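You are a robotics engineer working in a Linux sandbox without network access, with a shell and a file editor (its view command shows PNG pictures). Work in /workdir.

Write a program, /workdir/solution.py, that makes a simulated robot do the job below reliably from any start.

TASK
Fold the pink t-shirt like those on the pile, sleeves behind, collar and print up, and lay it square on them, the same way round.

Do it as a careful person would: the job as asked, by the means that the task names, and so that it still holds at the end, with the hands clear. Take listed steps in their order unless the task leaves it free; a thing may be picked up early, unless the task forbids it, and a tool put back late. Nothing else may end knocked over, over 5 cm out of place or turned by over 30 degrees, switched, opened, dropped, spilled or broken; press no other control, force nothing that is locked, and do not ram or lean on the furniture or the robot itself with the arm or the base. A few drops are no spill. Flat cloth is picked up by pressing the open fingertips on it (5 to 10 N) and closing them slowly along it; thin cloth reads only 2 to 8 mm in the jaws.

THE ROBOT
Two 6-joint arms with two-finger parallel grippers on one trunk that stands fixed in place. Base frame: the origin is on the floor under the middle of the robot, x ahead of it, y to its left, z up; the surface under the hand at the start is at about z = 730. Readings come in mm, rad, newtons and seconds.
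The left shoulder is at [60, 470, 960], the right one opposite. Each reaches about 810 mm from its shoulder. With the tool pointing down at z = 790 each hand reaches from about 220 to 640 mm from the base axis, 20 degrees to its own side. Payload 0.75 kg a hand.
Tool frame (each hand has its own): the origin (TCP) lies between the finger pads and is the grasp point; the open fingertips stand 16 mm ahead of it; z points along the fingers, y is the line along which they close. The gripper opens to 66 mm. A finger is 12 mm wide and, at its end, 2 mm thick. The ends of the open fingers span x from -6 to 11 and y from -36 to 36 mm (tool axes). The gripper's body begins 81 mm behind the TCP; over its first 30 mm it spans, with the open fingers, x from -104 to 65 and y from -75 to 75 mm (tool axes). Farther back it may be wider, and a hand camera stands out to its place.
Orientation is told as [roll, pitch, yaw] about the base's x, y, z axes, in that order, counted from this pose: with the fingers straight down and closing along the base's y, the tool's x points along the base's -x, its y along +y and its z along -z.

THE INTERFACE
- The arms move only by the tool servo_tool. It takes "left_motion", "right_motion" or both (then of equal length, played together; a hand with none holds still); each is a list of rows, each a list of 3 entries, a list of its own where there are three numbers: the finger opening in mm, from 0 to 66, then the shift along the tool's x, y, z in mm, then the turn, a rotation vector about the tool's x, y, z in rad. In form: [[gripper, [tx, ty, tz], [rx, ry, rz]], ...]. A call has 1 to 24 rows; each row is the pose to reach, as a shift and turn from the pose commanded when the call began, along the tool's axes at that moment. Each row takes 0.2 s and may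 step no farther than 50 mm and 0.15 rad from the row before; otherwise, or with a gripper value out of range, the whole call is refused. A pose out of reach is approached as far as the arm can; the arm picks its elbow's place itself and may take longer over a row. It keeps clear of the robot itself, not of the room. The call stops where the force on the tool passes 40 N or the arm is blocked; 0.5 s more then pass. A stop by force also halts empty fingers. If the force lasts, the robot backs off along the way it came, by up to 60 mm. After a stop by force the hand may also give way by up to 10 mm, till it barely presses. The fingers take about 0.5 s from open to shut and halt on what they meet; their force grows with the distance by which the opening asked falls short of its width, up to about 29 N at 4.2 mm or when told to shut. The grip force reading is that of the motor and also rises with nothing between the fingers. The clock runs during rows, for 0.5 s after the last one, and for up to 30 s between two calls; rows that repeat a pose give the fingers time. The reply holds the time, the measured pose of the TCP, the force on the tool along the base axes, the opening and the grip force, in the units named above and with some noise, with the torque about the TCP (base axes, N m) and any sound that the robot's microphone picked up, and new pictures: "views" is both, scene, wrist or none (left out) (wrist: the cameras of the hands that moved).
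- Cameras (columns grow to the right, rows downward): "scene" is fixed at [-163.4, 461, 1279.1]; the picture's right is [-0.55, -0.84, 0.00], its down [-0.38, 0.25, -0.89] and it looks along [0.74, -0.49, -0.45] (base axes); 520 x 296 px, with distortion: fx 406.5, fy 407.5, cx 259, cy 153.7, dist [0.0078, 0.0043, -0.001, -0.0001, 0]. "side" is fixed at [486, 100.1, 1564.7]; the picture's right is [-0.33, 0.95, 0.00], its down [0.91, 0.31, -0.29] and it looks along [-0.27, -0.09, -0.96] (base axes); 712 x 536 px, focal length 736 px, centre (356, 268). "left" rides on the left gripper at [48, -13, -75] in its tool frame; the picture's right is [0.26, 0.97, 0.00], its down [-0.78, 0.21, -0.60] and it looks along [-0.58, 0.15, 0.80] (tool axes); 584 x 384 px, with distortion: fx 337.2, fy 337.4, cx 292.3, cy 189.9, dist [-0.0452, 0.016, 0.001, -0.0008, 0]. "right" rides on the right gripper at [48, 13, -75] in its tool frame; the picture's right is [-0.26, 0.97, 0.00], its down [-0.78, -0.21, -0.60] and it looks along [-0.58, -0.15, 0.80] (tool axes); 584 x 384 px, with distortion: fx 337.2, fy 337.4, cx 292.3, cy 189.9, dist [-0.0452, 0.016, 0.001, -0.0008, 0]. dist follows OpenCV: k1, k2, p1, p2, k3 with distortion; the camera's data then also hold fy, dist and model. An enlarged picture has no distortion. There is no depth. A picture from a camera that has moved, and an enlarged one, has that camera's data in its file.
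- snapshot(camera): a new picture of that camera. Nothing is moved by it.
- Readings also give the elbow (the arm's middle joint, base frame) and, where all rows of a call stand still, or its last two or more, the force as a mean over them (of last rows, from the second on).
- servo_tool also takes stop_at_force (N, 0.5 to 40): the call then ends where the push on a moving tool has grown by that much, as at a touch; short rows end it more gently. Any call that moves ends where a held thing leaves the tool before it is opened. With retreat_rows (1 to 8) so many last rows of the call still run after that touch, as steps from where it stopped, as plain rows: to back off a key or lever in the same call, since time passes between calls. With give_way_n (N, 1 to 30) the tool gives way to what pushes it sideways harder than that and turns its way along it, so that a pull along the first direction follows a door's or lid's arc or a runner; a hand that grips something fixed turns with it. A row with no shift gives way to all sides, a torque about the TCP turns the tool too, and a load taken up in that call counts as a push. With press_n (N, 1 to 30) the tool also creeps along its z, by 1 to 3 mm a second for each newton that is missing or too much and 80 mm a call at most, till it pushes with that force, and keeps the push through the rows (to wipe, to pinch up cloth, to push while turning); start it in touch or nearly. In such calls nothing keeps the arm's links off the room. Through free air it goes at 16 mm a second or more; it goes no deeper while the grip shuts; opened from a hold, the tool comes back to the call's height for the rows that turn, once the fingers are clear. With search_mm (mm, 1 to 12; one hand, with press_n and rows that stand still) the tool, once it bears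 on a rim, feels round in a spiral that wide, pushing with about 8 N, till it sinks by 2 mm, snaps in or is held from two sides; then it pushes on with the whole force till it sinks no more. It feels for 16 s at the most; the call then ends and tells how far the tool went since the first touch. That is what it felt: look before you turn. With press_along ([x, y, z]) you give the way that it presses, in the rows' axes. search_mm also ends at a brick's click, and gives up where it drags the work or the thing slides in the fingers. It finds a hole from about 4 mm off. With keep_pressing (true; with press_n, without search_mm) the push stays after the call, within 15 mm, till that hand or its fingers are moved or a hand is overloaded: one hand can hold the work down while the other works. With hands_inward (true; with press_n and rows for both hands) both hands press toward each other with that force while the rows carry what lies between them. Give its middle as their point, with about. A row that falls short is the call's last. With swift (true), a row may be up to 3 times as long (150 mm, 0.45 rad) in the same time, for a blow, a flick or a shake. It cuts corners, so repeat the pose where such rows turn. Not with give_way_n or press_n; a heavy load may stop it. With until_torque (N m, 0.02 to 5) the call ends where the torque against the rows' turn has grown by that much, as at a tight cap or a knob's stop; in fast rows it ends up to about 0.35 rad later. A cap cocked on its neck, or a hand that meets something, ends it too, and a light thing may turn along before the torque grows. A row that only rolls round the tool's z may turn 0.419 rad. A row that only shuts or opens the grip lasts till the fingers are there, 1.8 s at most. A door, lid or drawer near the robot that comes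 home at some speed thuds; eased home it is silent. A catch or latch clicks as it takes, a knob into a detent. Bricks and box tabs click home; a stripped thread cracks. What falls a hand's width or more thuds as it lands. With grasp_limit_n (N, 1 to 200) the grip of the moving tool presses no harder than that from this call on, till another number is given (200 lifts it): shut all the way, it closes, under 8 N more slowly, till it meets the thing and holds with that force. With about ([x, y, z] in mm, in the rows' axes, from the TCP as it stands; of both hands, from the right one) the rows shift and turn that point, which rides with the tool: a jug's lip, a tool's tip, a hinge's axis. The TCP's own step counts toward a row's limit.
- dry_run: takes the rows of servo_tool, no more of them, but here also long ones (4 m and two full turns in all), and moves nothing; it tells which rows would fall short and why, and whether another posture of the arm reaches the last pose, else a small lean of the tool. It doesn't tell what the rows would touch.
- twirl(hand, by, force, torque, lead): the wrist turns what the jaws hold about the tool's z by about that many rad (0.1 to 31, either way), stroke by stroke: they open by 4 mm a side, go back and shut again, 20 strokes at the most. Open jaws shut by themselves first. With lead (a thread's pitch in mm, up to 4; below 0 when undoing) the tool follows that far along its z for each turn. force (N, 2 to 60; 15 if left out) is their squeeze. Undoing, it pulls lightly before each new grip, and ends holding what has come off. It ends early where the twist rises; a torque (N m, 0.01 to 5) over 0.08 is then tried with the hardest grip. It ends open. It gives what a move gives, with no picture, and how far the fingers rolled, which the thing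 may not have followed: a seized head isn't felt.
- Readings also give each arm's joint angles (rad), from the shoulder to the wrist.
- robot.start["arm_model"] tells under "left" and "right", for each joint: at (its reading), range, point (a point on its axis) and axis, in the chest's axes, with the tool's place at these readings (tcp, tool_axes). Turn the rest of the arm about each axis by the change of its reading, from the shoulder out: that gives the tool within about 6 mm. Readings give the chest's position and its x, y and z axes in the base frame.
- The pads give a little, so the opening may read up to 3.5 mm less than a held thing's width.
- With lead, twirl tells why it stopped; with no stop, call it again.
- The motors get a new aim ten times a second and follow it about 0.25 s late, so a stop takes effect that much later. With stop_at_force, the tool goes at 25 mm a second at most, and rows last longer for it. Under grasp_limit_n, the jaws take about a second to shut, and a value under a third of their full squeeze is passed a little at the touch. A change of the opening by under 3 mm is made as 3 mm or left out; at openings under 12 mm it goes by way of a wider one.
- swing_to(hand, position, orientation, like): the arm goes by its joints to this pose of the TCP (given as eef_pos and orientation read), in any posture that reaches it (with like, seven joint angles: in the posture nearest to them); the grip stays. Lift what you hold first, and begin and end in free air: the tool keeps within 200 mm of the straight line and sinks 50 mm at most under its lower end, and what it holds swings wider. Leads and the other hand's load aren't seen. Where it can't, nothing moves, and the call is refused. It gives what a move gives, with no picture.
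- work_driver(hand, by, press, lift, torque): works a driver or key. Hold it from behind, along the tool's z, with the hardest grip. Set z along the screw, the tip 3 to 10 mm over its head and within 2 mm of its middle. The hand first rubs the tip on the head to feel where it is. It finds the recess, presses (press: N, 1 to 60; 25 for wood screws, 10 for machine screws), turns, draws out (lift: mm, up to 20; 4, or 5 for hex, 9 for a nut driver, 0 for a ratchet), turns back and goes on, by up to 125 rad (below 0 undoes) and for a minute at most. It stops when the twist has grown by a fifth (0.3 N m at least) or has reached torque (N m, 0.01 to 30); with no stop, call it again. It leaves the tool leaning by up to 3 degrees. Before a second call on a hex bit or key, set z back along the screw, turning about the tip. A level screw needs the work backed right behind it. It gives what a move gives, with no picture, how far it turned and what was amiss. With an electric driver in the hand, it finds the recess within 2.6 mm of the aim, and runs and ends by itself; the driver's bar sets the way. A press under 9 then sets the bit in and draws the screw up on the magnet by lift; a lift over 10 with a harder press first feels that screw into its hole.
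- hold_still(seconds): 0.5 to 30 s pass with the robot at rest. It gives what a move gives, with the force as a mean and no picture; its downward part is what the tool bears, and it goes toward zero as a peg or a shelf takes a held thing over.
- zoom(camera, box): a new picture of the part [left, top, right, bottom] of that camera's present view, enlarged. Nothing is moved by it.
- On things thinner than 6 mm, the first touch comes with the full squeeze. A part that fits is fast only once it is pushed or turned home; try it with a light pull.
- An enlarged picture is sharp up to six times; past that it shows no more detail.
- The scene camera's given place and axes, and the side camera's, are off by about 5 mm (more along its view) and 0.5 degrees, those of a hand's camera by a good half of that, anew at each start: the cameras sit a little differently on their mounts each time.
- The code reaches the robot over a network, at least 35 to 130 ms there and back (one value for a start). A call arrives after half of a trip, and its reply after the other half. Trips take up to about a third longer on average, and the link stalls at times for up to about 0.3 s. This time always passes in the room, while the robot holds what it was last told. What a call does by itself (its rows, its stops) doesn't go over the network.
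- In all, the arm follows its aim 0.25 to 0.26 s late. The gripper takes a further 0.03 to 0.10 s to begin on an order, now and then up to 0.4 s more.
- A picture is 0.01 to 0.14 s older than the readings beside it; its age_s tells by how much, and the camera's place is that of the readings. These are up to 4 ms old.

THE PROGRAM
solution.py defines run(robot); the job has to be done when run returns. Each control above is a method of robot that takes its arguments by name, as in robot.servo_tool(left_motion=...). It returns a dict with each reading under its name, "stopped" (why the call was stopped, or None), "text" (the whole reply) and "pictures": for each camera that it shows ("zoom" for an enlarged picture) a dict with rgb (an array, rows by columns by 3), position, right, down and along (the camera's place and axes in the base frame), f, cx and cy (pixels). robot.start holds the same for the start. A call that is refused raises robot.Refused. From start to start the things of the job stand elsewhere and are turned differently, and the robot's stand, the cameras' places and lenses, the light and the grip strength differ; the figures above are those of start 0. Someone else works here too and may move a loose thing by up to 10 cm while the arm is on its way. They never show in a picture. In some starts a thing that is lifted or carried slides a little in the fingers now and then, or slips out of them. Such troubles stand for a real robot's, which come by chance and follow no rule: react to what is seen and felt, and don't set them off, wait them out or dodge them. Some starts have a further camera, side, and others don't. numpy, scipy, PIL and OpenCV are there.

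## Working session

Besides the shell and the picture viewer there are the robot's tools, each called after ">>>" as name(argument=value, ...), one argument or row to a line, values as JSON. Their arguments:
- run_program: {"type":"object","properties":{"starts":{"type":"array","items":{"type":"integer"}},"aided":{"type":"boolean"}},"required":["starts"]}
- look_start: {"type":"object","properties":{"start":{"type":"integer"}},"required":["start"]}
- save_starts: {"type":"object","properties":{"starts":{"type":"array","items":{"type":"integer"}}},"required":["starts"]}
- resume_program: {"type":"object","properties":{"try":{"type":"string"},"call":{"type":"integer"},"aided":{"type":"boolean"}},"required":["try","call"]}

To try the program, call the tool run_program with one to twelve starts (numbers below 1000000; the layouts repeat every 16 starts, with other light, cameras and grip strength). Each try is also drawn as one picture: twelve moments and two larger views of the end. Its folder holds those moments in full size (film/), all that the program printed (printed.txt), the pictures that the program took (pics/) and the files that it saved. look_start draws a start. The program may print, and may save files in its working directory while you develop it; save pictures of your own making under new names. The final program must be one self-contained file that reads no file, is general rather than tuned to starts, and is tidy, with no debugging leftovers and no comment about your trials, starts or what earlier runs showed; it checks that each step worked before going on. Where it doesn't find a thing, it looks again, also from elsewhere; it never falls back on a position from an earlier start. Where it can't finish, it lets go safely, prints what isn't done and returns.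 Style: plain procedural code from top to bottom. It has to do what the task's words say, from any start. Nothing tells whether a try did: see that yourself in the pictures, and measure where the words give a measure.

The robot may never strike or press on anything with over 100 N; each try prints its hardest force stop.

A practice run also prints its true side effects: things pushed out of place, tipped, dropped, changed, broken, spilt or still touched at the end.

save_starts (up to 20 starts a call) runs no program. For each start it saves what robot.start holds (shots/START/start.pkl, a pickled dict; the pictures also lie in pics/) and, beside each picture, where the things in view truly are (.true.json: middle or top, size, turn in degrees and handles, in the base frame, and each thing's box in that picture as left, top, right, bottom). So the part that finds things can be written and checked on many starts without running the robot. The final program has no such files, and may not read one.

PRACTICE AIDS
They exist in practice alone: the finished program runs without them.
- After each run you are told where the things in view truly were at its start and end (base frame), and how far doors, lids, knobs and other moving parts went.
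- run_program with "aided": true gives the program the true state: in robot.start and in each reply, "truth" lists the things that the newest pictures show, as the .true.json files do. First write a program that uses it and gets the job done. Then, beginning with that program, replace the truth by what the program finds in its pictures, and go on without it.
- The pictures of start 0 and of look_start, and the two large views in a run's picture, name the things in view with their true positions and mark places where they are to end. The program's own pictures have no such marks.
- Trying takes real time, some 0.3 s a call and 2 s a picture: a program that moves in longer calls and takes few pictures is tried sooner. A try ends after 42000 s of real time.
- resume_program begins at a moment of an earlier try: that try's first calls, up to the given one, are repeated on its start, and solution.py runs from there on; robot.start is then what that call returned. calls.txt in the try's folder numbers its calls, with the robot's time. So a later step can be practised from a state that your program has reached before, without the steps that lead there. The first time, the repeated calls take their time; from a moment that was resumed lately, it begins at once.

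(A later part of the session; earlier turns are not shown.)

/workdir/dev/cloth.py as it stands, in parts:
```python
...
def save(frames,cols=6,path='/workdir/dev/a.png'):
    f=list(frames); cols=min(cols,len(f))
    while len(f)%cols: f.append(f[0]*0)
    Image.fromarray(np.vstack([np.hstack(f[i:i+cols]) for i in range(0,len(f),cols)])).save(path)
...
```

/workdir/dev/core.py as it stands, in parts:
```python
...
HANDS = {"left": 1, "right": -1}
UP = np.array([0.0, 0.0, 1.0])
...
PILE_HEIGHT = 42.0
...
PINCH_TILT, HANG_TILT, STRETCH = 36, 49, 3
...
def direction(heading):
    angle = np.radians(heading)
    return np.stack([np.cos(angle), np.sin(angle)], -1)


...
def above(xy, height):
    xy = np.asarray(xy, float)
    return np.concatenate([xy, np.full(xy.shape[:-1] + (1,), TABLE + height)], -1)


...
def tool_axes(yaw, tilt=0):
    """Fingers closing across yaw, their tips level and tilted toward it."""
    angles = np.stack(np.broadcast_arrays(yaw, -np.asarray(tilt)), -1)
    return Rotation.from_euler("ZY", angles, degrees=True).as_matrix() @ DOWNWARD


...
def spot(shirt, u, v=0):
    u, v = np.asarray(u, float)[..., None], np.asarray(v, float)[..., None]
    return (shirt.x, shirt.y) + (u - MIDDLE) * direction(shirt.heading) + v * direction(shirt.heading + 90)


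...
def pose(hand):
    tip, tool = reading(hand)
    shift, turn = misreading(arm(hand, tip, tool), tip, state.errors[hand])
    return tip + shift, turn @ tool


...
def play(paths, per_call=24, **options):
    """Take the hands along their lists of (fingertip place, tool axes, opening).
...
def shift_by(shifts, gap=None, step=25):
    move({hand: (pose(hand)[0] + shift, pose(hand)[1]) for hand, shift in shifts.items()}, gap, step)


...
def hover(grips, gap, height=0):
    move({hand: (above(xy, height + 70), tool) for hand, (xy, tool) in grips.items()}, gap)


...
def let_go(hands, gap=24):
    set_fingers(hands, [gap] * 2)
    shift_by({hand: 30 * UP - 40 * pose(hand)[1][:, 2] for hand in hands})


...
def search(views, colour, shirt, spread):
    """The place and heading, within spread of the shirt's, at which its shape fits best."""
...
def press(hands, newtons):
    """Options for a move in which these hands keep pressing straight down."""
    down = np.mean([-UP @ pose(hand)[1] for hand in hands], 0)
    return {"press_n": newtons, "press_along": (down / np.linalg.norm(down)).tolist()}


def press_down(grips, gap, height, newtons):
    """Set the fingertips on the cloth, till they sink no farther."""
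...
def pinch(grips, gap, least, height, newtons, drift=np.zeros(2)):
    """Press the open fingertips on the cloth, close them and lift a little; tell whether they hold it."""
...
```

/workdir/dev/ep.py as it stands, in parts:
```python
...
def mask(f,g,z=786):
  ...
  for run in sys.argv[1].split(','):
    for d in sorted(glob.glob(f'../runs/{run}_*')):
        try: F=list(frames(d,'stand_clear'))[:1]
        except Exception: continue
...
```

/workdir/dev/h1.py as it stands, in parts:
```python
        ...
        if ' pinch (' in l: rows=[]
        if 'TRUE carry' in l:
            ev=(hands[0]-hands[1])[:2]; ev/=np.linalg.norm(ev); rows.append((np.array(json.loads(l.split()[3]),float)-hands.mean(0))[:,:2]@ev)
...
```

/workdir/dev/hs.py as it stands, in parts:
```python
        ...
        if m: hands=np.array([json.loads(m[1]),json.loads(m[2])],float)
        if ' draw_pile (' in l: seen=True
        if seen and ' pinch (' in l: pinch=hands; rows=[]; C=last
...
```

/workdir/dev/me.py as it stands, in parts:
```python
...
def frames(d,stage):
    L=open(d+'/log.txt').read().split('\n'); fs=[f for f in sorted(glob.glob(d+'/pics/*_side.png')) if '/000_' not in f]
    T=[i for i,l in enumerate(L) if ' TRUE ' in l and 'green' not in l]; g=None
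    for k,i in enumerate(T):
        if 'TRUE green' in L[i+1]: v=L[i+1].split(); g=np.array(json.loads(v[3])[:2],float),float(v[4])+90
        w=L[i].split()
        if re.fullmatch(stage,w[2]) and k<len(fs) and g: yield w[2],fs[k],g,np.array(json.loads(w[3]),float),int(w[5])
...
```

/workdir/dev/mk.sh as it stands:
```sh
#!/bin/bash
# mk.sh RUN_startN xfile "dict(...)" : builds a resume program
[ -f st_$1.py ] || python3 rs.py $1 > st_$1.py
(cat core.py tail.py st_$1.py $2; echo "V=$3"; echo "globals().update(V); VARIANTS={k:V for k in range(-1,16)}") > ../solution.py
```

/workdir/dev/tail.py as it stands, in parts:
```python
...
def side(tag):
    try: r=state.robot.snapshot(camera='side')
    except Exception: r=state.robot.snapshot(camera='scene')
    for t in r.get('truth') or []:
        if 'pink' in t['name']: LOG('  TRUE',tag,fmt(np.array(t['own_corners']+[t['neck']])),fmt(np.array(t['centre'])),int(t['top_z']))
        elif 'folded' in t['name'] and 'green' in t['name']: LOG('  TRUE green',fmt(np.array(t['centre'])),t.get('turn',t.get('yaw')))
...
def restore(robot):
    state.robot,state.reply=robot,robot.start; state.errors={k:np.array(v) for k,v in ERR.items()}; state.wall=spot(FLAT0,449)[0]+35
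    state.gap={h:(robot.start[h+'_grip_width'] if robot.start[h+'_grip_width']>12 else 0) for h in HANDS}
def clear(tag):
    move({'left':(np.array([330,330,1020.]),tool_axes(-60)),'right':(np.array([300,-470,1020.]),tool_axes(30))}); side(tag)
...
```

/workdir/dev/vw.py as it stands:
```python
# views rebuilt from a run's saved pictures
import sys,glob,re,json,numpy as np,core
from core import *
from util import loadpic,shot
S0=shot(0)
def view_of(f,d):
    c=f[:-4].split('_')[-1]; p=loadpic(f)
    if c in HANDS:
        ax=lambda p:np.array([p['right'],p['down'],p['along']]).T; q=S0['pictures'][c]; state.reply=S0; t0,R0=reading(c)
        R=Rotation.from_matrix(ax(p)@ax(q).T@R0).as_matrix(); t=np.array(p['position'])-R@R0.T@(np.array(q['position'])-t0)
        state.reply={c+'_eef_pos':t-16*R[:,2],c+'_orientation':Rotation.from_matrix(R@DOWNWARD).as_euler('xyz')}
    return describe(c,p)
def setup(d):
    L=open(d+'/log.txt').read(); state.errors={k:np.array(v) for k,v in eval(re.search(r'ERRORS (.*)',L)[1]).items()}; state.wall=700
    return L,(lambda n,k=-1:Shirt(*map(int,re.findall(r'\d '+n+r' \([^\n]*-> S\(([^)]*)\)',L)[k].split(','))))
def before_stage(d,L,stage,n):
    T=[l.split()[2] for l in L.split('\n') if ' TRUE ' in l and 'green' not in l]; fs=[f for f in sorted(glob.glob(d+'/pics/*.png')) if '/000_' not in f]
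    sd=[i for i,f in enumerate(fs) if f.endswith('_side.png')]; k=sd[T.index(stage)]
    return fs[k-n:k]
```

>>> run_program(
  starts=[142,143,144,145,146,147,148,149,150,151,152,153],
)

```text
start 142: the program ran to its end; ended at 183 s after 148 calls; force stops 0; side effects: none; picture: runs/064_start142/film.png
truly, at the start (base frame, mm): stencilled pink t-shirt middle [449.0, -34.0, 732.0], its own corners (two of the hem, then the upper outer ends) [[225.0, 142.0, 732.0], [211.0, -191.0, 732.0], [553.0, -291.0, 733.0], [574.0, 213.0, 733.0]], the middle of its top edge [652.0, -43.0, 732.0], 100% lying open; folded green t-shirt middle [383.0, -454.0, 761.0], turned -99.0 degrees; folded yellow t-shirt middle [393.0, -457.0, 740.0], turned -101.0 degrees
truly, at the end (base frame, mm): stencilled pink t-shirt middle [367.0, -450.0, 787.0], its own corners (two of the hem, then the upper outer ends) [[453.0, -429.0, 777.0], [438.0, -523.0, 773.0], [424.0, -415.0, 793.0], [422.0, -439.0, 784.0]], the middle of its top edge [476.0, -484.0, 773.0], 27% lying open; folded green t-shirt middle [383.0, -448.0, 761.0], turned -99.0 degrees; folded yellow t-shirt middle [393.0, -454.0, 740.0], turned -102.0 degrees

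start 143: the program ran to its end; ended at 183 s after 147 calls; force stops 0; side effects: none; picture: runs/064_start143/film.png
truly, at the start (base frame, mm): stencilled pink t-shirt middle [453.0, 49.0, 732.0], its own corners (two of the hem, then the upper outer ends) [[213.0, 203.0, 732.0], [231.0, -130.0, 732.0], [582.0, -196.0, 733.0], [554.0, 308.0, 733.0]], the middle of its top edge [656.0, 61.0, 732.0], 100% lying open
truly, at the end (base frame, mm): stencilled pink t-shirt middle [431.0, -473.0, 786.0], its own corners (two of the hem, then the upper outer ends) [[506.0, -433.0, 775.0], [517.0, -488.0, 776.0], [466.0, -420.0, 786.0], [470.0, -473.0, 781.0]], the middle of its top edge [546.0, -467.0, 773.0], 27% lying open; folded green t-shirt middle [451.0, -469.0, 761.0], turned -80.0 degrees; folded yellow t-shirt middle [460.0, -456.0, 740.0], turned -82.0 degrees; shut orange tin middle [308.0, -708.0, 740.0], turned -110.0 degrees

start 144: the program ran to its end; ended at 184 s after 145 calls; force stops 0; side effects: none; picture: runs/064_start144/film.png
truly, at the start (base frame, mm): stencilled pink t-shirt middle [451.0, 90.0, 732.0], its own corners (two of the hem, then the upper outer ends) [[248.0, 291.0, 732.0], [196.0, -38.0, 732.0], [525.0, -177.0, 733.0], [604.0, 322.0, 733.0]], the middle of its top edge [651.0, 59.0, 732.0], 100% lying open; folded green t-shirt middle [438.0, -336.0, 761.0], turned -99.0 degrees; folded yellow t-shirt middle [448.0, -339.0, 740.0], turned -101.0 degrees
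truly, at the end (base frame, mm): stencilled pink t-shirt middle [421.0, -330.0, 786.0], its own corners (two of the hem, then the upper outer ends) [[502.0, -273.0, 776.0], [504.0, -386.0, 776.0], [478.0, -291.0, 793.0], [453.0, -356.0, 777.0]], the middle of its top edge [538.0, -343.0, 773.0], 28% lying open; folded green t-shirt middle [441.0, -330.0, 761.0], turned -92.0 degrees; folded yellow t-shirt middle [450.0, -330.0, 740.0], turned -95.0 degrees; shut orange tin middle [308.0, -608.0, 740.0], turned -110.0 degrees; shut green tin middle [357.0, -675.0, 740.0], turned -85.0 degrees; shut purple tin middle [250.0, -670.0, 740.0], turned -78.0 degrees

start 145: the program ran to its end; ended at 180 s after 147 calls; force stops 0; side effects: none; picture: runs/064_start145/film.png
truly, at the start (base frame, mm): stencilled pink t-shirt middle [463.0, 142.0, 732.0], its own corners (two of the hem, then the upper outer ends) [[226.0, 301.0, 732.0], [237.0, -32.0, 732.0], [586.0, -106.0, 733.0], [569.0, 398.0, 733.0]], the middle of its top edge [666.0, 149.0, 732.0], 100% lying open; folded green t-shirt middle [475.0, -313.0, 761.0], turned -61.0 degrees; folded yellow t-shirt middle [481.0, -309.0, 740.0], turned -64.0 degrees
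truly, at the end (base frame, mm): stencilled pink t-shirt middle [463.0, -299.0, 786.0], its own corners (two of the hem, then the upper outer ends) [[506.0, -219.0, 773.0], [547.0, -299.0, 781.0], [502.0, -256.0, 787.0], [527.0, -256.0, 773.0]], the middle of its top edge [566.0, -242.0, 773.0], 29% lying open; folded green t-shirt middle [474.0, -310.0, 761.0], turned -61.0 degrees; folded yellow t-shirt middle [482.0, -305.0, 740.0], turned -64.0 degrees; shut orange tin middle [358.0, -608.0, 740.0], turned -110.0 degrees; shut purple tin middle [300.0, -670.0, 740.0], turned -78.0 degrees; shut green tin middle [407.0, -675.0, 740.0], turned -85.0 degrees

start 146: the program ran to its end; ended at 205 s after 160 calls; force stops 0; side effects: none; picture: runs/064_start146/film.png
truly, at the start (base frame, mm): stencilled pink t-shirt middle [446.0, -35.0, 732.0], its own corners (two of the hem, then the upper outer ends) [[213.0, 130.0, 732.0], [216.0, -203.0, 732.0], [563.0, -286.0, 733.0], [559.0, 218.0, 733.0]], the middle of its top edge [649.0, -33.0, 732.0], 100% lying open
truly, at the end (base frame, mm): stencilled pink t-shirt middle [402.0, -562.0, 786.0], its own corners (two of the hem, then the upper outer ends) [[434.0, -461.0, 775.0], [491.0, -531.0, 777.0], [423.0, -503.0, 795.0], [454.0, -549.0, 785.0]], the middle of its top edge [473.0, -491.0, 773.0], 27% lying open; folded green t-shirt middle [415.0, -554.0, 761.0], turned -47.0 degrees; folded yellow t-shirt middle [419.0, -548.0, 740.0], turned -51.0 degrees

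start 147: the program ran to its end; ended at 195 s after 147 calls; force stops 0; side effects: none; picture: runs/064_start147/film.png
truly, at the start (base frame, mm): stencilled pink t-shirt middle [424.0, 12.0, 732.0], its own corners (two of the hem, then the upper outer ends) [[192.0, 177.0, 732.0], [194.0, -156.0, 732.0], [540.0, -239.0, 733.0], [537.0, 265.0, 733.0]], the middle of its top edge [627.0, 13.0, 732.0], 100% lying open; folded green t-shirt middle [439.0, -445.0, 761.0], turned -109.0 degrees; folded yellow t-shirt middle [449.0, -443.0, 740.0], turned -112.0 degrees
truly, at the end (base frame, mm): stencilled pink t-shirt middle [446.0, -440.0, 787.0], its own corners (two of the hem, then the upper outer ends) [[527.0, -429.0, 777.0], [515.0, -495.0, 775.0], [529.0, -416.0, 795.0], [473.0, -477.0, 781.0]], the middle of its top edge [544.0, -467.0, 782.0], 25% lying open; folded green t-shirt middle [462.0, -443.0, 761.0], turned -98.0 degrees; folded yellow t-shirt middle [471.0, -449.0, 740.0], turned -102.0 degrees

start 148: the program ran to its end; ended at 192 s after 149 calls; force stops 0; side effects: none; picture: runs/064_start148/film.png
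truly, at the start (base frame, mm): stencilled pink t-shirt middle [428.0, 103.0, 732.0], its own corners (two of the hem, then the upper outer ends) [[196.0, 269.0, 732.0], [197.0, -64.0, 732.0], [544.0, -149.0, 733.0], [542.0, 356.0, 733.0]], the middle of its top edge [631.0, 104.0, 732.0], 100% lying open; folded green t-shirt middle [378.0, -385.0, 761.0], turned -91.0 degrees; folded yellow t-shirt middle [388.0, -383.0, 740.0], turned -93.0 degrees
truly, at the end (base frame, mm): stencilled pink t-shirt middle [378.0, -378.0, 785.0], its own corners (two of the hem, then the upper outer ends) [[450.0, -358.0, 776.0], [456.0, -412.0, 778.0], [442.0, -343.0, 793.0], [440.0, -375.0, 777.0]], the middle of its top edge [490.0, -396.0, 773.0], 28% lying open; folded green t-shirt middle [395.0, -385.0, 761.0], turned -92.0 degrees; folded yellow t-shirt middle [404.0, -384.0, 740.0], turned -96.0 degrees; shut orange tin middle [308.0, -658.0, 740.0], turned -110.0 degrees

start 149: the program ran to its end; ended at 234 s after 175 calls; force stops 0; side effects: none; picture: runs/064_start149/film.png
truly, at the start (base frame, mm): stencilled pink t-shirt middle [497.0, -88.0, 732.0], its own corners (two of the hem, then the upper outer ends) [[298.0, 116.0, 732.0], [240.0, -212.0, 732.0], [567.0, -356.0, 733.0], [653.0, 141.0, 733.0]], the middle of its top edge [697.0, -123.0, 732.0], 100% lying open; folded green t-shirt middle [502.0, -547.0, 761.0], turned -69.0 degrees; folded yellow t-shirt middle [511.0, -538.0, 740.0], turned -72.0 degrees
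truly, at the end (base frame, mm): stencilled pink t-shirt middle [512.0, -532.0, 787.0], its own corners (two of the hem, then the upper outer ends) [[585.0, -464.0, 775.0], [609.0, -527.0, 776.0], [535.0, -476.0, 788.0], [569.0, -542.0, 782.0]], the middle of its top edge [611.0, -475.0, 773.0], 26% lying open; folded green t-shirt middle [538.0, -529.0, 761.0], turned -64.0 degrees; folded yellow t-shirt middle [543.0, -524.0, 740.0], turned -67.0 degrees

start 150: the program ran to its end; ended at 191 s after 150 calls; force stops 0; side effects: none; picture: runs/064_start150/film.png
truly, at the start (base frame, mm): stencilled pink t-shirt middle [465.0, 115.0, 732.0], its own corners (two of the hem, then the upper outer ends) [[226.0, 271.0, 732.0], [242.0, -62.0, 732.0], [592.0, -131.0, 733.0], [568.0, 373.0, 733.0]], the middle of its top edge [668.0, 125.0, 732.0], 100% lying open; folded green t-shirt middle [398.0, -393.0, 761.0], turned -101.0 degrees; folded yellow t-shirt middle [407.0, -395.0, 740.0], turned -104.0 degrees
truly, at the end (base frame, mm): stencilled pink t-shirt middle [399.0, -381.0, 786.0], its own corners (two of the hem, then the upper outer ends) [[483.0, -371.0, 773.0], [463.0, -446.0, 776.0], [458.0, -334.0, 794.0], [424.0, -404.0, 778.0]], the middle of its top edge [513.0, -391.0, 773.0], 28% lying open; folded green t-shirt middle [419.0, -386.0, 761.0], turned -99.0 degrees; folded yellow t-shirt middle [428.0, -389.0, 740.0], turned -102.0 degrees; shut orange tin middle [308.0, -658.0, 740.0], turned -110.0 degrees

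start 151: the program ran to its end; ended at 177 s after 148 calls; force stops 0; side effects: none; picture: runs/064_start151/film.png
truly, at the start (base frame, mm): stencilled pink t-shirt middle [463.0, 129.0, 732.0], its own corners (two of the hem, then the upper outer ends) [[203.0, 248.0, 732.0], [268.0, -79.0, 732.0], [624.0, -96.0, 732.0], [526.0, 399.0, 733.0]], the middle of its top edge [662.0, 169.0, 732.0], 100% lying open; folded green t-shirt middle [440.0, -346.0, 761.0], turned -86.0 degrees
truly, at the end (base frame, mm): stencilled pink t-shirt middle [432.0, -341.0, 788.0], its own corners (two of the hem, then the upper outer ends) [[514.0, -297.0, 777.0], [525.0, -366.0, 777.0], [476.0, -293.0, 794.0], [471.0, -324.0, 779.0]], the middle of its top edge [542.0, -346.0, 773.0], 26% lying open; folded green t-shirt middle [446.0, -337.0, 761.0], turned -84.0 degrees; folded yellow t-shirt middle [458.0, -329.0, 740.0], turned -87.0 degrees; shut orange tin middle [308.0, -608.0, 740.0], turned -110.0 degrees; shut green tin middle [357.0, -675.0, 740.0], turned -85.0 degrees; shut purple tin middle [250.0, -670.0, 740.0], turned -78.0 degrees

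start 152: the program ran to its end; ended at 198 s after 164 calls; force stops 0; side effects: none; picture: runs/064_start152/film.png
truly, at the start (base frame, mm): stencilled pink t-shirt middle [417.0, -122.0, 732.0], its own corners (two of the hem, then the upper outer ends) [[180.0, 37.0, 732.0], [191.0, -295.0, 732.0], [540.0, -370.0, 733.0], [522.0, 134.0, 732.0]], the middle of its top edge [620.0, -115.0, 732.0], 100% lying open; folded green t-shirt middle [430.0, -580.0, 761.0], turned -84.0 degrees; folded yellow t-shirt middle [442.0, -571.0, 740.0], turned -87.0 degrees
truly, at the end (base frame, mm): stencilled pink t-shirt middle [438.0, -572.0, 786.0], its own corners (two of the hem, then the upper outer ends) [[541.0, -523.0, 781.0], [514.0, -621.0, 776.0], [493.0, -524.0, 791.0], [496.0, -598.0, 779.0]], the middle of its top edge [547.0, -570.0, 773.0], 26% lying open; folded green t-shirt middle [456.0, -572.0, 761.0], turned -85.0 degrees; folded yellow t-shirt middle [467.0, -564.0, 740.0], turned -88.0 degrees

start 153: the program ran to its end; ended at 183 s after 146 calls; force stops 0; side effects: none; picture: runs/064_start153/film.png
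truly, at the start (base frame, mm): stencilled pink t-shirt middle [440.0, 121.0, 732.0], its own corners (two of the hem, then the upper outer ends) [[242.0, 326.0, 732.0], [183.0, -2.0, 732.0], [508.0, -148.0, 733.0], [598.0, 349.0, 733.0]], the middle of its top edge [640.0, 85.0, 732.0], 100% lying open
truly, at the end (base frame, mm): stencilled pink t-shirt middle [472.0, -422.0, 787.0], its own corners (two of the hem, then the upper outer ends) [[578.0, -373.0, 777.0], [536.0, -499.0, 775.0], [541.0, -405.0, 788.0], [499.0, -448.0, 776.0]], the middle of its top edge [583.0, -452.0, 773.0], 27% lying open; folded green t-shirt middle [489.0, -423.0, 761.0], turned -99.0 degrees; folded yellow t-shirt middle [500.0, -426.0, 740.0], turned -102.0 degrees; shut orange tin middle [308.0, -658.0, 740.0], turned -110.0 degrees
```

```bash
cd /workdir/dev; grep -q "^142 " truth.txt || cat >> truth.txt <<'E'
142 383 -448 -99
143 451 -469 -80
144 441 -330 -92
145 474 -310 -61
146 415 -554 -47
147 462 -443 -98
148 395 -385 -92
149 538 -529 -64
150 419 -386 -99
151 446 -337 -84
152 456 -572 -85
153 489 -423 -99
E
rm -f a.png; OMP_NUM_THREADS=1 python3 cm.py 064; cat ../runs/064_*/printed.txt | head
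```

```text
142 size 188x228 w 169/178 edges L -8 R +8 N -6 F +4 out  3, 7 | end size 195x227 w 175/176 edges L-10 R+16 N -2 F +0 out  4,14
143 size 192x226 w 182/184 edges L -2 R +6 N +0 F -4 out  3, 5 | end size 188x228 w 175/180 edges L +2 R -2 N +4 F -4 out  4, 3
144 size 205x227 w 174/194 edges L +8 R +8 N +0 F -2 out  8, 3 | end size 202x226 w 181/193 edges L +6 R +6 N -2 F -2 out  4, 5
145 size 231x242 w 182/191 edges L+44 R -2 N +4 F +8 out 27,12 | end size 200x241 w 170/186 edges L+22 R-10 N -0 F+12 out  9, 4
146 size 199x218 w 178/189 edges L+10 R +0 N +4 F-16 out  4, 5 | end size 199x222 w 177/190 edges L+10 R +0 N +4 F-12 out  4, 5
147 size 189x222 w 165/175 edges L -2 R +2 N +6 F-12 out  7, 7 | end size 185x220 w 174/178 edges L -6 R +2 N +8 F-16 out  4, 3
148 size 220x230 w 165/182 edges L+22 R+10 N +6 F -4 out 25,12 | end size 204x228 w 173/185 edges L+10 R +4 N +6 F -6 out 13, 6
149 size 197x223 w 169/173 edges L+16 R -8 N +2 F -8 out 19, 6 | end size 192x224 w 167/174 edges L+16 R-14 N -2 F -4 out 14, 2
150 size 203x225 w 184/193 edges L +4 R+10 N +2 F -6 out  3, 7 | end size 197x225 w 181/190 edges L +0 R +8 N +6 F-10 out  2, 4
151 size 186x225 w 171/177 edges L-10 R +6 N -0 F -4 out  8, 4 | end size 185x224 w 171/176 edges L-10 R +6 N +2 F -6 out  3, 7
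152 size 200x223 w 162/180 edges L +4 R +6 N +2 F -8 out 15, 5 | end size 199x221 w 168/183 edges L +4 R +6 N +4 F-12 out 10, 6
153 size 199x233 w 176/191 edges L +2 R +8 N +6 F -2 out  5, 5 | end size 199x229 w 170/185 edges L -4 R+14 N+12 F-12 out  5, 9
```

View /workdir/dev/a.png

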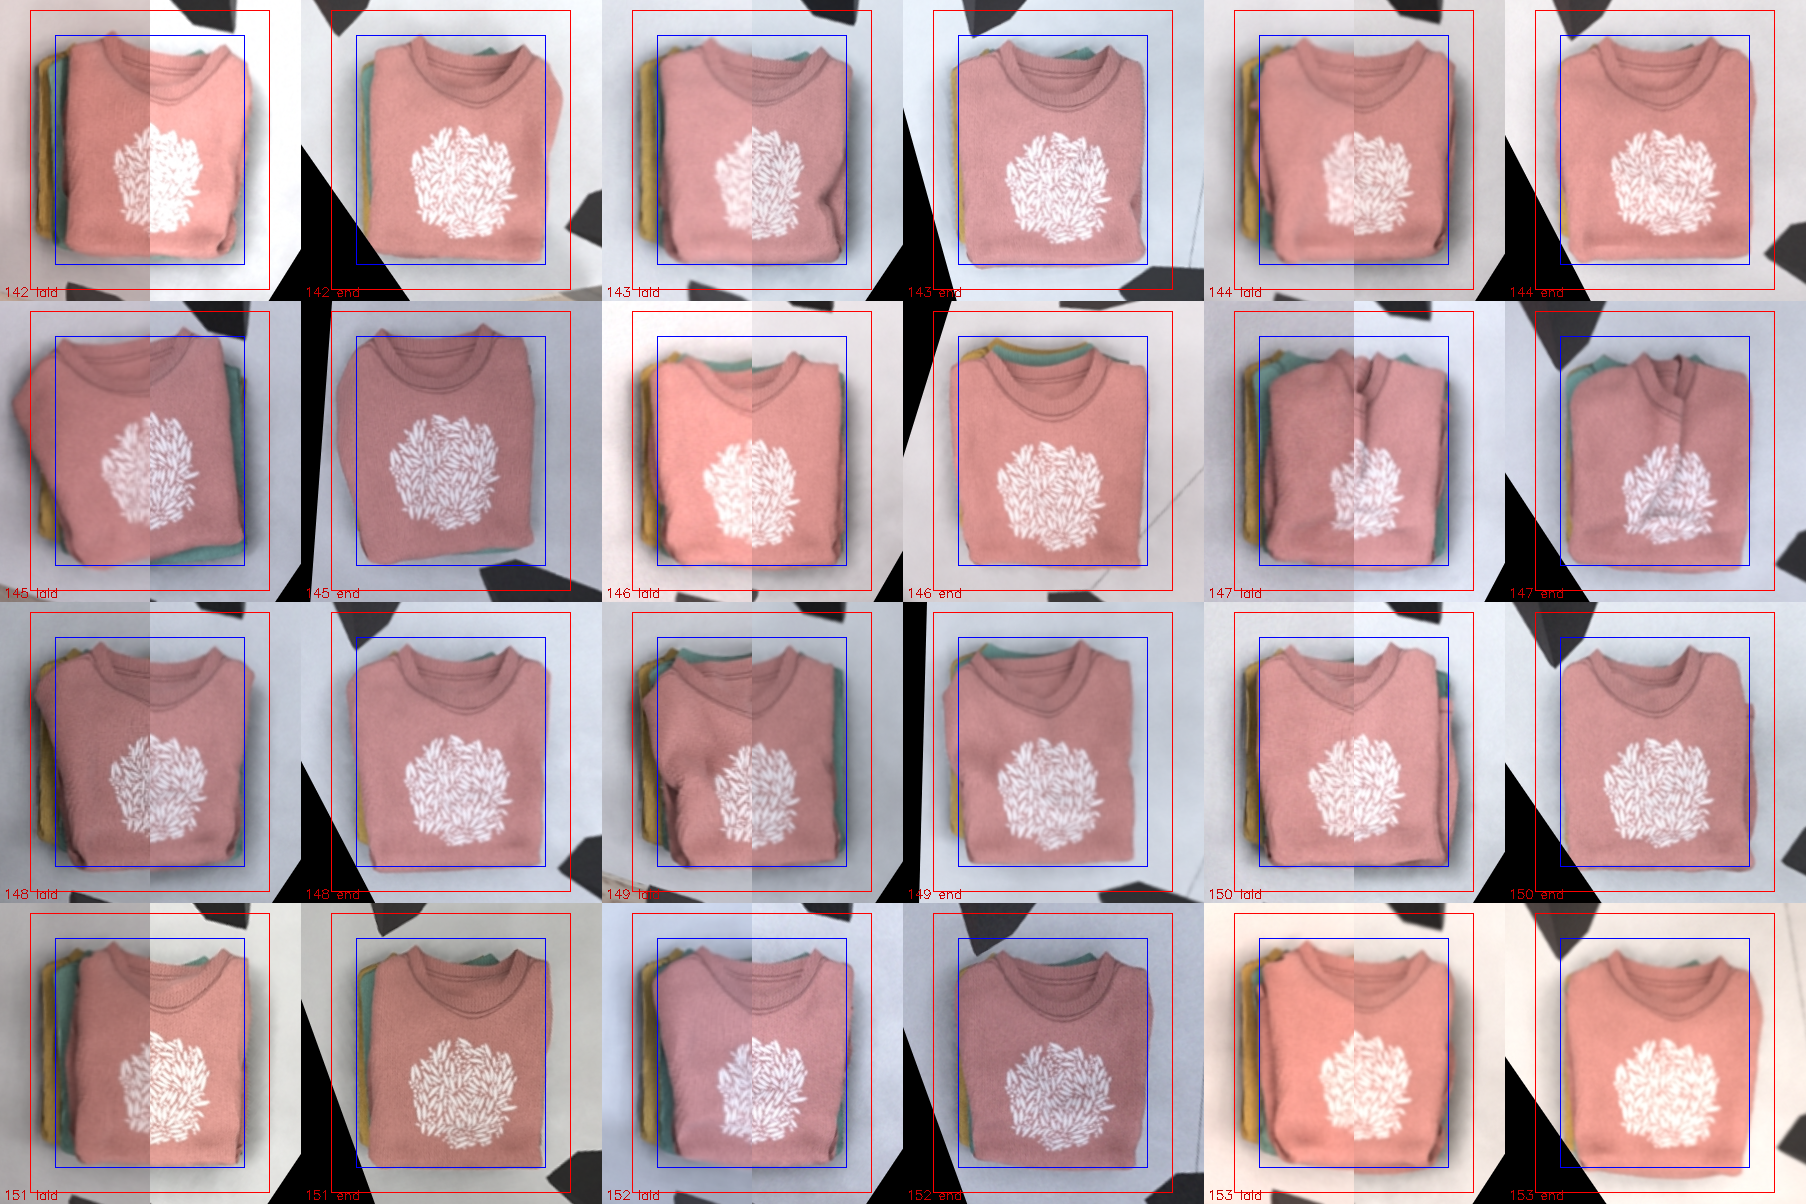

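```bash
cd /workdir/dev; ls ../runs/064_start145/film ../runs/064_start145/pics | grep -v json | tr '\n' ' '; echo; ls ../runs/064_start147/pics | grep -v json | tr '\n' ' '; cat mont.py | head -20; cat rc.py | head -30
```

```text
../runs/064_start145/film: 00_0s.png 01_8s.png 02_21s.png 03_32s.png 04_50s.png 05_65s.png 06_77s.png 07_98s.png 08_105s.png 09_133s.png 10_158s.png 11_180s.png  ../runs/064_start145/pics: 000_left.png 000_right.png 000_scene.png 000_side.png 001_left.png 002_right.png 003_scene.png 005_left.png 006_right.png 008_left.png 009_right.png 012_left.png 013_right.png 014_scene.png 015_right.png 016_scene.png 018_right.png 021_left.png 022_right.png 023_scene.png 033_left.png 034_right.png 035_scene.png 037_left.png 038_right.png 039_scene.png 053_left.png 055_right.png 056_scene.png 058_left.png 059_right.png 060_scene.png 076_left.png 077_right.png 078_scene.png 080_left.png 081_right.png 082_scene.png 090_left.png 091_right.png 092_scene.png 094_right.png 095_scene.png 104_right.png 107_right.png 108_scene.png 109_left.png 110_right.png 111_scene.png 153_left.png 154_right.png 155_scene.png 166_right.png 
000_left.png 000_right.png 000_scene.png 000_side.png 001_left.png 002_right.png 003_scene.png 005_left.png 006_right.png 008_left.png 009_right.png 012_left.png 013_right.png 014_scene.png 015_right.png 016_scene.png 018_right.png 021_left.png 022_right.png 023_scene.png 032_left.png 033_right.png 034_scene.png 036_left.png 037_right.png 038_scene.png 053_left.png 054_right.png 055_scene.png 057_left.png 058_right.png 059_scene.png 074_left.png 075_right.png 076_scene.png 078_left.png 079_right.png 080_scene.png 090_left.png 091_right.png 092_scene.png 094_right.png 095_scene.png 104_right.png 107_right.png 108_scene.png 109_left.png 110_right.png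 111_scene.png 152_left.png 153_right.png 154_scene.png 167_right.png import sys,glob,os,numpy as np,cv2
from PIL import Image
# mont.py run cols width [filters...]
run=sys.argv[1]; cols=int(sys.argv[2]); W=int(sys.argv[3]); flt=sys.argv[4:]
d=glob.glob(f'/workdir/runs/{run}*')[0]
fs=sorted(glob.glob(d+'/pics/*.png'))
def ok(f):
    b=os.path.basename(f)[:-4]; n=int(b.split('_')[0]); names=[x for x in flt if x[0].isalpha()]; rs=[x for x in flt if x[0].isdigit()]
    a=not names or any(b.endswith(x) for x in names)
    c=not rs or any(int(r.split('-')[0])<=n<=int(r.split('-')[-1]) for r in rs)
    return a and c and (n>0 or rs)
fs=[f for f in fs if ok(f)]
H=int(W*0.7); ims=[]
for f in fs:
    im=np.array(Image.open(f).convert('RGB')); s=min(W/im.shape[1],H/im.shape[0])
    im=cv2.resize(im,None,fx=s,fy=s,interpolation=cv2.INTER_AREA if s<1 else cv2.INTER_CUBIC)[:H,:W]
    c=np.zeros((H,W,3),np.uint8); c[:im.shape[0],:im.shape[1]]=im
    cv2.putText(c,os.path.basename(f)[:-4],(3,14),0,0.5,(255,255,0),1); ims.append(c)
while len(ims)%cols: ims.append(np.zeros((H,W,3),np.uint8))
Image.fromarray(np.vstack([np.hstack(ims[i:i+cols]) for i in range(0,len(ims),cols)])).save('/workdir/dev/a.png')
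# rc.py RUN_startN -> literals of a clean run; prints the call number of the look after laying on stderr
from vw import *
d='/workdir/runs/'+sys.argv[1]; fs=[f for f in sorted(glob.glob(d+'/pics/*.png')) if '/000_' not in f]; cam=[f[:-4].split('_')[-1] for f in fs]
state.wall=700; state.errors={"left": np.zeros(15), "right": np.zeros(15), "scene": np.zeros(6)}
V=[view_of(f,d) for f in fs[:10]]; flat=calibrate(V[3:],search(V[3:],'pink',search(V[:3],'pink',FLAT,45),12))
high=lambda i:json.load(open(fs[i][:-4]+'.json'))['position'][2]>1020
k=max(i for i in range(len(fs)-2) if cam[i:i+3]==['left','right','scene'] and high(i) and high(i+1))
j=max(i for i in range(k) if cam[i]=='right' and high(i) and cam[i-1]!='left' and cam[i+1]!='scene')
v=[view_of(fs[j],d)]; pile=refine(v,'green',search(v,'green',placed(FOLDED,PILE_PLACE,PILE_HEADING),45))
S=lambda s:'Shirt(%s)'%','.join('%.1f'%x if i!=3 else str(x) for i,x in enumerate(s))
print(f"ERR={ {k:np.round(v,5).tolist() for k,v in state.errors.items()} }\nFLAT0={S(flat)}\nPILE={S(pile)}")
C=[l.split() for l in open(d+'/calls.txt')]; n=max(i for i in range(len(C)-2) if all(c[3]=='snapshot' for c in C[i:i+3]))
print(sys.argv[1],'look call',C[n+2][0],file=sys.stderr)
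```

View /workdir/runs/064_start145/film.png

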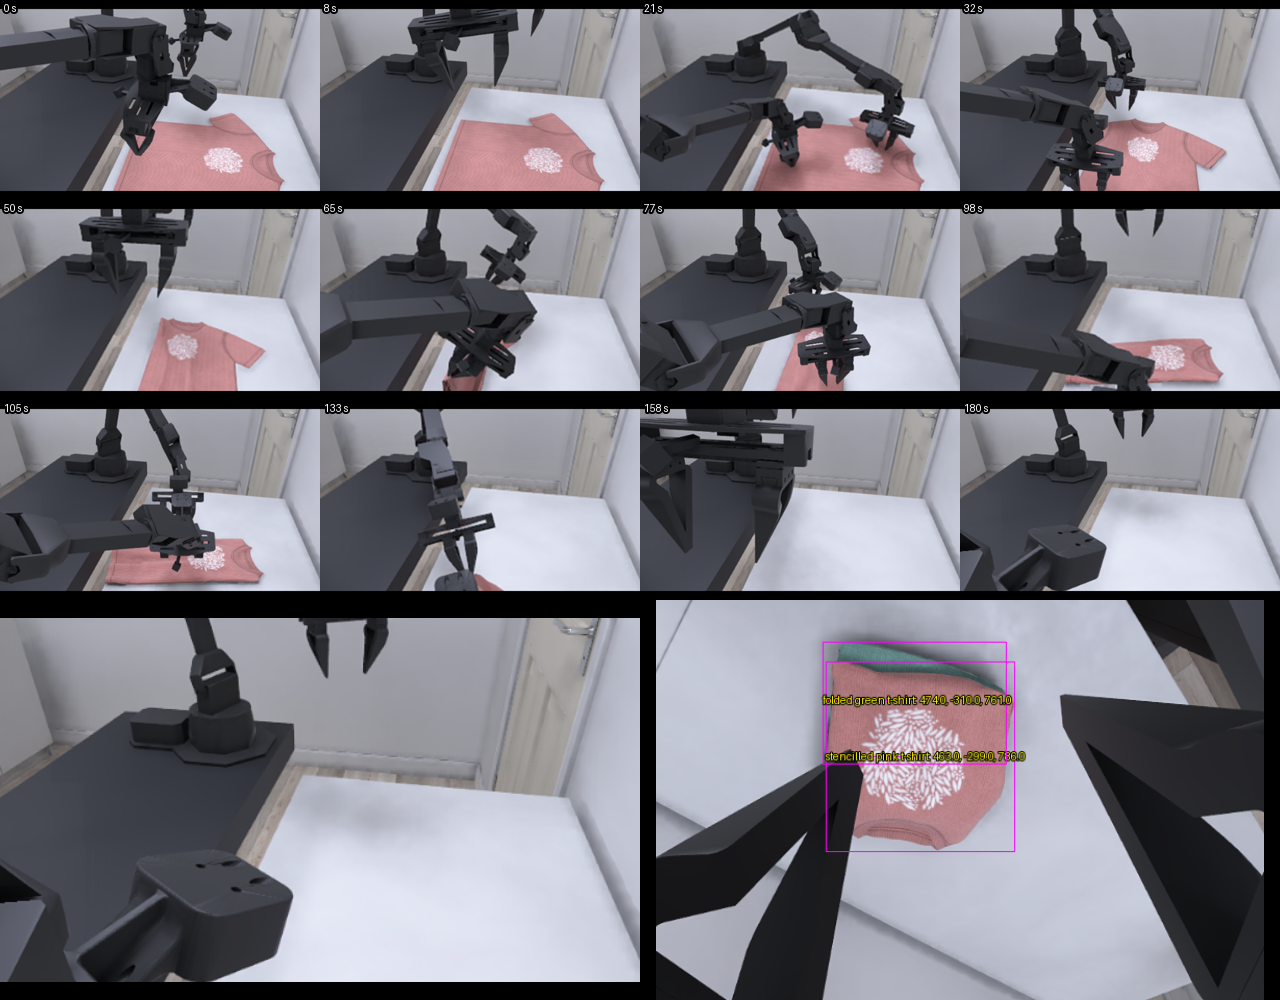

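```bash
cd /workdir/dev; rm -f a.png; python3 - <<'E'
from PIL import Image
import numpy as np
rows=[]
for s,ns in ((145,('090_left','091_right','153_left')),(147,('090_left','091_right','153_right'))):
    rows.append(np.hstack([np.array(Image.open(f'../runs/064_start{s}/pics/{n}.png').convert('RGB')) for n in ns]))
Image.fromarray(np.vstack(rows)).save('a.png')
E
awk '{print $1,$2,$4,$5,$6,$7,$8,$9,$10}' ../runs/064_start147/calls.txt | sed -n '95,112p' | cut -c1-100
```

```text
95 116.3 snapshot      
96 116.4 snapshot      
97 116.6 snapshot      
98 116.7 snapshot      
99 118.0 servo_tool      
100 119.0 servo_tool      
101 120.3 servo_tool      
102 124.1 servo_tool      
103 125.4 servo_tool      
104 127.1 servo_tool      
105 131.3 servo_tool      
106 132.5 servo_tool      
107 133.5 servo_tool      
108 134.6 servo_tool      
109 135.6 servo_tool      
110 136.4 servo_tool      
111 137.8 servo_tool      
112 139.0 servo_tool      
```

View /workdir/dev/a.png

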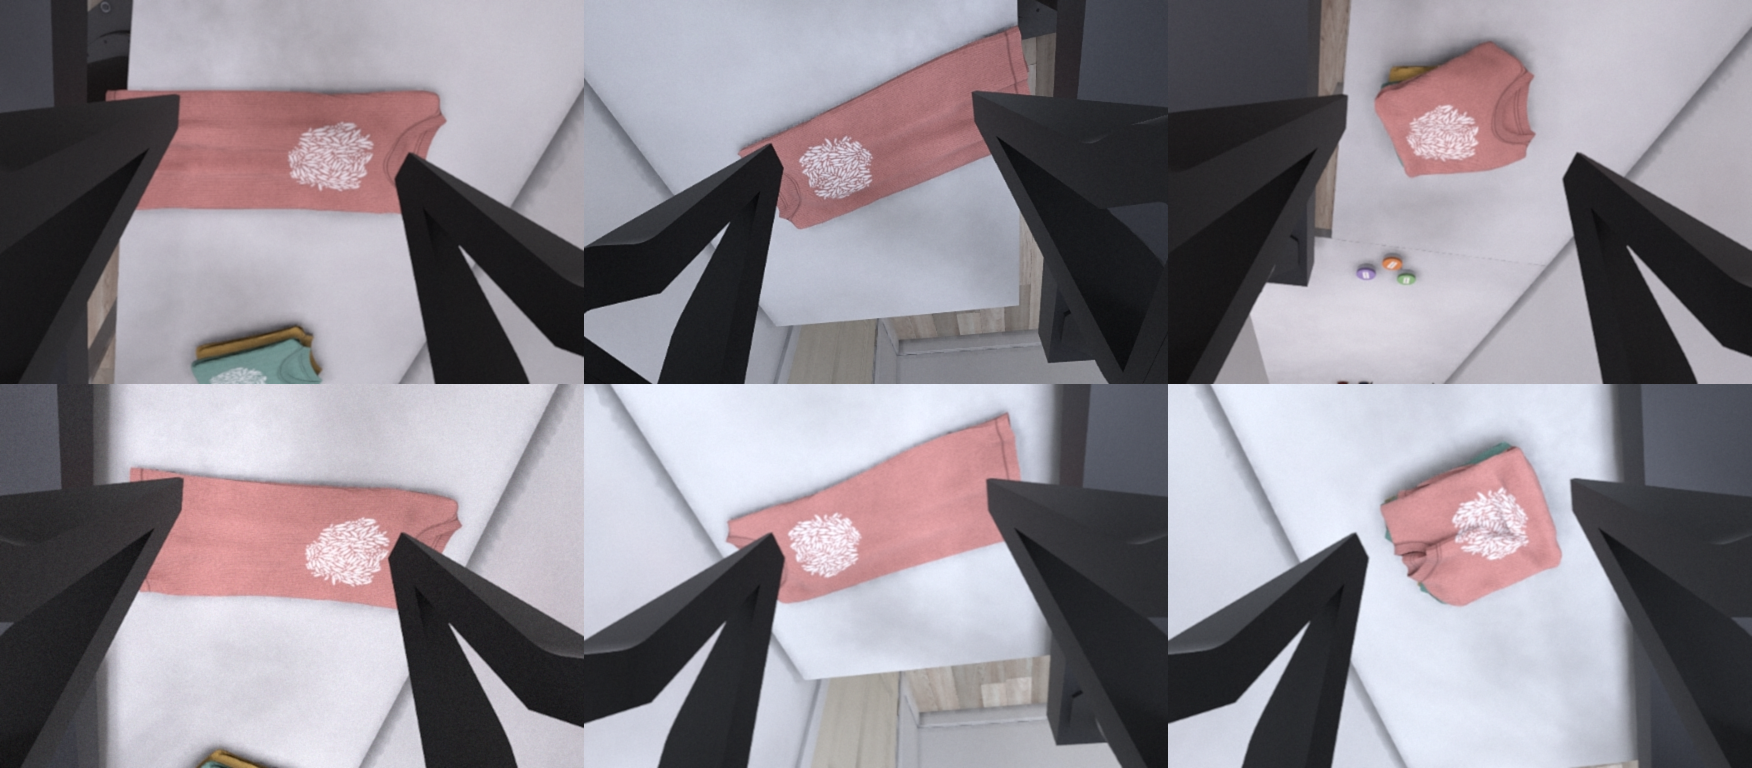

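```bash
cd /workdir/dev; cat > pr.py <<'E'
import sys,glob,re,json,numpy as np
from me import *
from ep import mask
X=[];N=[]
for run in sys.argv[1].split(','):
  for d in sorted(glob.glob(f'../runs/{run}_*')):
    L=open(d+'/log.txt').read().split('\n'); seen=False; H=[]; D=[]; C=[]
    for l in L:
        if ' draw_pile (' in l: seen=True
        if not seen: continue
        m=re.search(r'\. \d+ (P?) l(\[[^\]]*\])w([\d.]+).* r(\[[^\]]*\])w([\d.]+)',l)
        if m: h=np.array([json.loads(m[2]),json.loads(m[4])],float); H.append((m[1],np.linalg.norm((h[0]-h[1])[:2]),float(m[3]),float(m[5]),h))
        if ' pinch (' in l:
            k=len(H)-2
            while H[k-1][0]=='P': k-=1
            op=[x for x in H[k:] if x[0]=='P' and min(x[2:4])>40]
            D=[H[k-1][1],op[0][1],op[-1][1],H[-2][1],H[-1][1]]; th=H[-1][2:4]; C=[]
        if 'TRUE carry' in l:
            D.append(H[-1][1]); h=H[-1][4]; ev=(h[0]-h[1])[:2]; ev/=np.linalg.norm(ev); c=np.array(json.loads(l.split()[3]),float)-h.mean(0); C.append([c[4,:2]@[ev[1],-ev[0]],c[4,2]])
    F=list(frames(d,'stand_clear'))[:1]
    if len(D)!=10 or not F: continue
    m,U,V,ok=mask(F[0][1],F[0][2]); cut=(ndimage.binary_dilation(m,iterations=3)&~ok).any()
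    rows=[i for i in range(301) if m[i].sum()>120]; W=max(V[i][m[i]].max() for i in rows)-min(V[i][m[i]].min() for i in rows)
    X.append([*D,*th,*C[0],*C[1],*C[2],F[0][4]-772,F[0][3][4,2]-773,np.nan if cut else W]); N.append(d[8:].replace('start',''))
X=np.array(X); names='hover touch press shut lift d130 top landed low down thL thR u130 z130 utop ztop uland zland h neckz W'.split()
print(len(X),' '.join(f'{n}={a:.0f}±{b:.0f}' for n,a,b in zip(names,np.nanmean(X,0),np.nanstd(X,0))))
F={n:X[:,i] for i,n in enumerate(names)}
for a in('hover','touch','shut'):
    for b in('d130','top','landed'): F[b+'-'+a]=F[b]-F[a]
ok=~np.isnan(F['W'])
for t in('h','neckz','W'): print(t,' '.join(f'{n}:{np.corrcoef(F[n][ok],F[t][ok])[0,1]:+.2f}' for n in F if n!=t and abs(np.corrcoef(F[n][ok],F[t][ok])[0,1])>.28))
for n,x in zip(N,X):
    if x[-3]>45 or x[-2]>6: print(n,*['%3.0f'%v for v in x])
E
python3 pr.py 048,049,050,055,059,060,061
```

```text
83 hover=83±2 touch=82±3 press=81±3 shut=76±3 lift=87±3 d130=90±5 top=94±5 landed=89±6 low=89±6 down=90±6 thL=6±1 thR=6±1 u130=145±6 z130=-122±2 utop=26±15 ztop=-206±8 uland=35±12 zland=-201±5 h=41±4 neckz=1±3 W=197±12
h d130:-0.35 top:-0.41 landed:-0.31 low:-0.32 utop:+0.29 ztop:+0.36 neckz:+0.43 W:-0.51 d130-hover:-0.32 top-hover:-0.38 landed-hover:-0.29 d130-touch:-0.35 top-touch:-0.42 landed-touch:-0.31 d130-shut:-0.42 top-shut:-0.45 landed-shut:-0.36
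neckz ztop:+0.30 h:+0.43 W:-0.39 top-hover:-0.28 top-touch:-0.29 d130-shut:-0.33 top-shut:-0.33
W top:+0.33 utop:-0.29 ztop:-0.35 h:-0.51 neckz:-0.39 top-hover:+0.33 top-touch:+0.33 d130-shut:+0.31 top-shut:+0.44
048_104  81  80  80  76  84  86  91  86  84  88   7   6 146 -123  21 -206  22 -200  46   0 183
048_83  81  79  77  72  84  86  89  88  87  88   6   5 144 -123  48 -201  46 -198  46   9 nan
049_109  81  82  79  70  80  85  91  84  85  86   5   6 142 -122  15 -204  23 -202  46   3 178
049_111  83  82  82  77  86  87  91  89  88  91   6   6 147 -122  43 -200  29 -199  42   7 171
050_120  85  81  81  76  87  91  95  92  90  93   6   6 142 -122  21 -208  36 -203  46   0 186
059_135  79  77  77  73  81  81  85  82  80  82   7   5 147 -120  68 -197  66 -200  47   0 175
059_137  85  81  81  76  86  87  88  88  87  91   6   6 140 -122  -5 -196   7 -200  41   7 186
060_133  82  79  76  74  84  81  84  78  77  76   7   8 146 -120  22 -205  19 -200  50   0 195
060_134  86  87  84  81  91  85  90  83  82  80   6   6 150 -122  46 -210  66 -205  46  13 173
060_135  80  79  79  75  85  77  83  75  74  76   6   6 152 -122  45 -200  37 -198  53   9 185
060_138  79  80  79  75  85  83  86  79  76  80   6   6 142 -120  -5 -200  11 -202  47   3 nan
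060_139  81  81  79  78  87  80  86  77  77  78   6   6 135 -120  47 -183  41 -184  53   0 165
061_136  84  82  82  79  87  90  95  96  96  96   6   7 134 -123  57 -191  59 -189  50  17 181
```

```bash
cd /workdir/dev; OMP_NUM_THREADS=1 python3 rc.py 064_start147 > st_064_start147.py; OMP_NUM_THREADS=1 python3 rc.py 064_start145 > st_064_start145.py; grep PILE st_064_start14[57].py; cat > xs.py <<'E'
def tug(pile,vs,goals,u=410,gap=30,lift=40):
    tools={hand:tool_axes(pile.heading-side*90,PINCH_TILT) for hand,side in HANDS.items()}
    grips={hand:(spot(pile,u,v),tools[hand]) for hand,v in zip(HANDS,vs)}
    hover(grips,gap,PILE_HEIGHT+10)
    if pinch(grips,gap,2.0,PILE_HEIGHT+10,5):
        side('held')
        for h,du in ((lift,-4),(lift,0),(22,3)):
            play({hand:[(above(spot(pile,u+du,v),PILE_HEIGHT+h),tools[hand],0)]*2 for hand,v in zip(HANDS,goals)})
        let_go(HANDS)
def wipe(pile,vs,goals,u=400,gap=30,n=3):
    tools={hand:tool_axes(pile.heading-side*90,PINCH_TILT) for hand,side in HANDS.items()}
    grips={hand:(spot(pile,u,v),tools[hand]) for hand,v in zip(HANDS,vs)}
    hover(grips,gap,PILE_HEIGHT+10); press_down(grips,gap,PILE_HEIGHT+10,n)
    play({hand:[(pose(hand)[0]+np.r_[direction(pile.heading+90)*(g-v)*s,0],pose(hand)[1],gap) for s in (.25,.5,.75,1,1)] for hand,v,g in zip(HANDS,vs,goals)},**press(HANDS,n))
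    shift_by(dict.fromkeys(HANDS,70*UP),step=35)
def resumed(robot):
    restore(robot); clear('stand_clear')
    for f,*a in STEPS:
        globals()[f](PILE,*a); clear('stand_clear')
E
./mk.sh 064_start147 xs.py "dict(STEPS=[('wipe',(42,-52),(60,-70)),('square_up',),('tug',(52,-58),(62,-62)),('square_up',)])"
```

```text
st_064_start145.py:PILE=Shirt(283.7,-187.9,18.6,2,89.0,0.0,225.0,34.0)
st_064_start147.py:PILE=Shirt(281.3,-171.7,12.8,2,89.0,0.0,225.0,34.0)064_start147 look call 135
064_start145 look call 136
```

>>> resume_program(
  try="064_start147",
  call=135,
  aided=true,
)

```text
start 147: the program ran to its end; ended at 251 s after 46 calls; force stops 0; side effects: shirt pile was pushed out of place; picture: runs/065_start147/film.png
truly, at the start (base frame, mm): stencilled pink t-shirt middle [424.0, 12.0, 732.0], its own corners (two of the hem, then the upper outer ends) [[192.0, 177.0, 732.0], [194.0, -156.0, 732.0], [540.0, -239.0, 733.0], [537.0, 265.0, 733.0]], the middle of its top edge [627.0, 13.0, 732.0], 100% lying open; folded green t-shirt middle [439.0, -445.0, 761.0], turned -109.0 degrees; folded yellow t-shirt middle [449.0, -443.0, 740.0], turned -112.0 degrees
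truly, at the end (base frame, mm): stencilled pink t-shirt middle [376.0, -147.0, 786.0], its own corners (two of the hem, then the upper outer ends) [[444.0, -102.0, 775.0], [460.0, -180.0, 774.0], [441.0, -90.0, 780.0], [412.0, -172.0, 780.0]], the middle of its top edge [493.0, -127.0, 787.0], 27% lying open; folded green t-shirt middle [389.0, -146.0, 761.0], turned -77.0 degrees; folded yellow t-shirt middle [400.0, -136.0, 740.0], turned -81.0 degrees
L 8 {'STEPS': [('wipe', (42, -52), (60, -70)), ('square_up',), ('tug', (52, -58), (62, -62)), ('square_up',)]}
ERR AttributeError("'types.SimpleNamespace' object has no attribute 'pile'")
t 250.9
```

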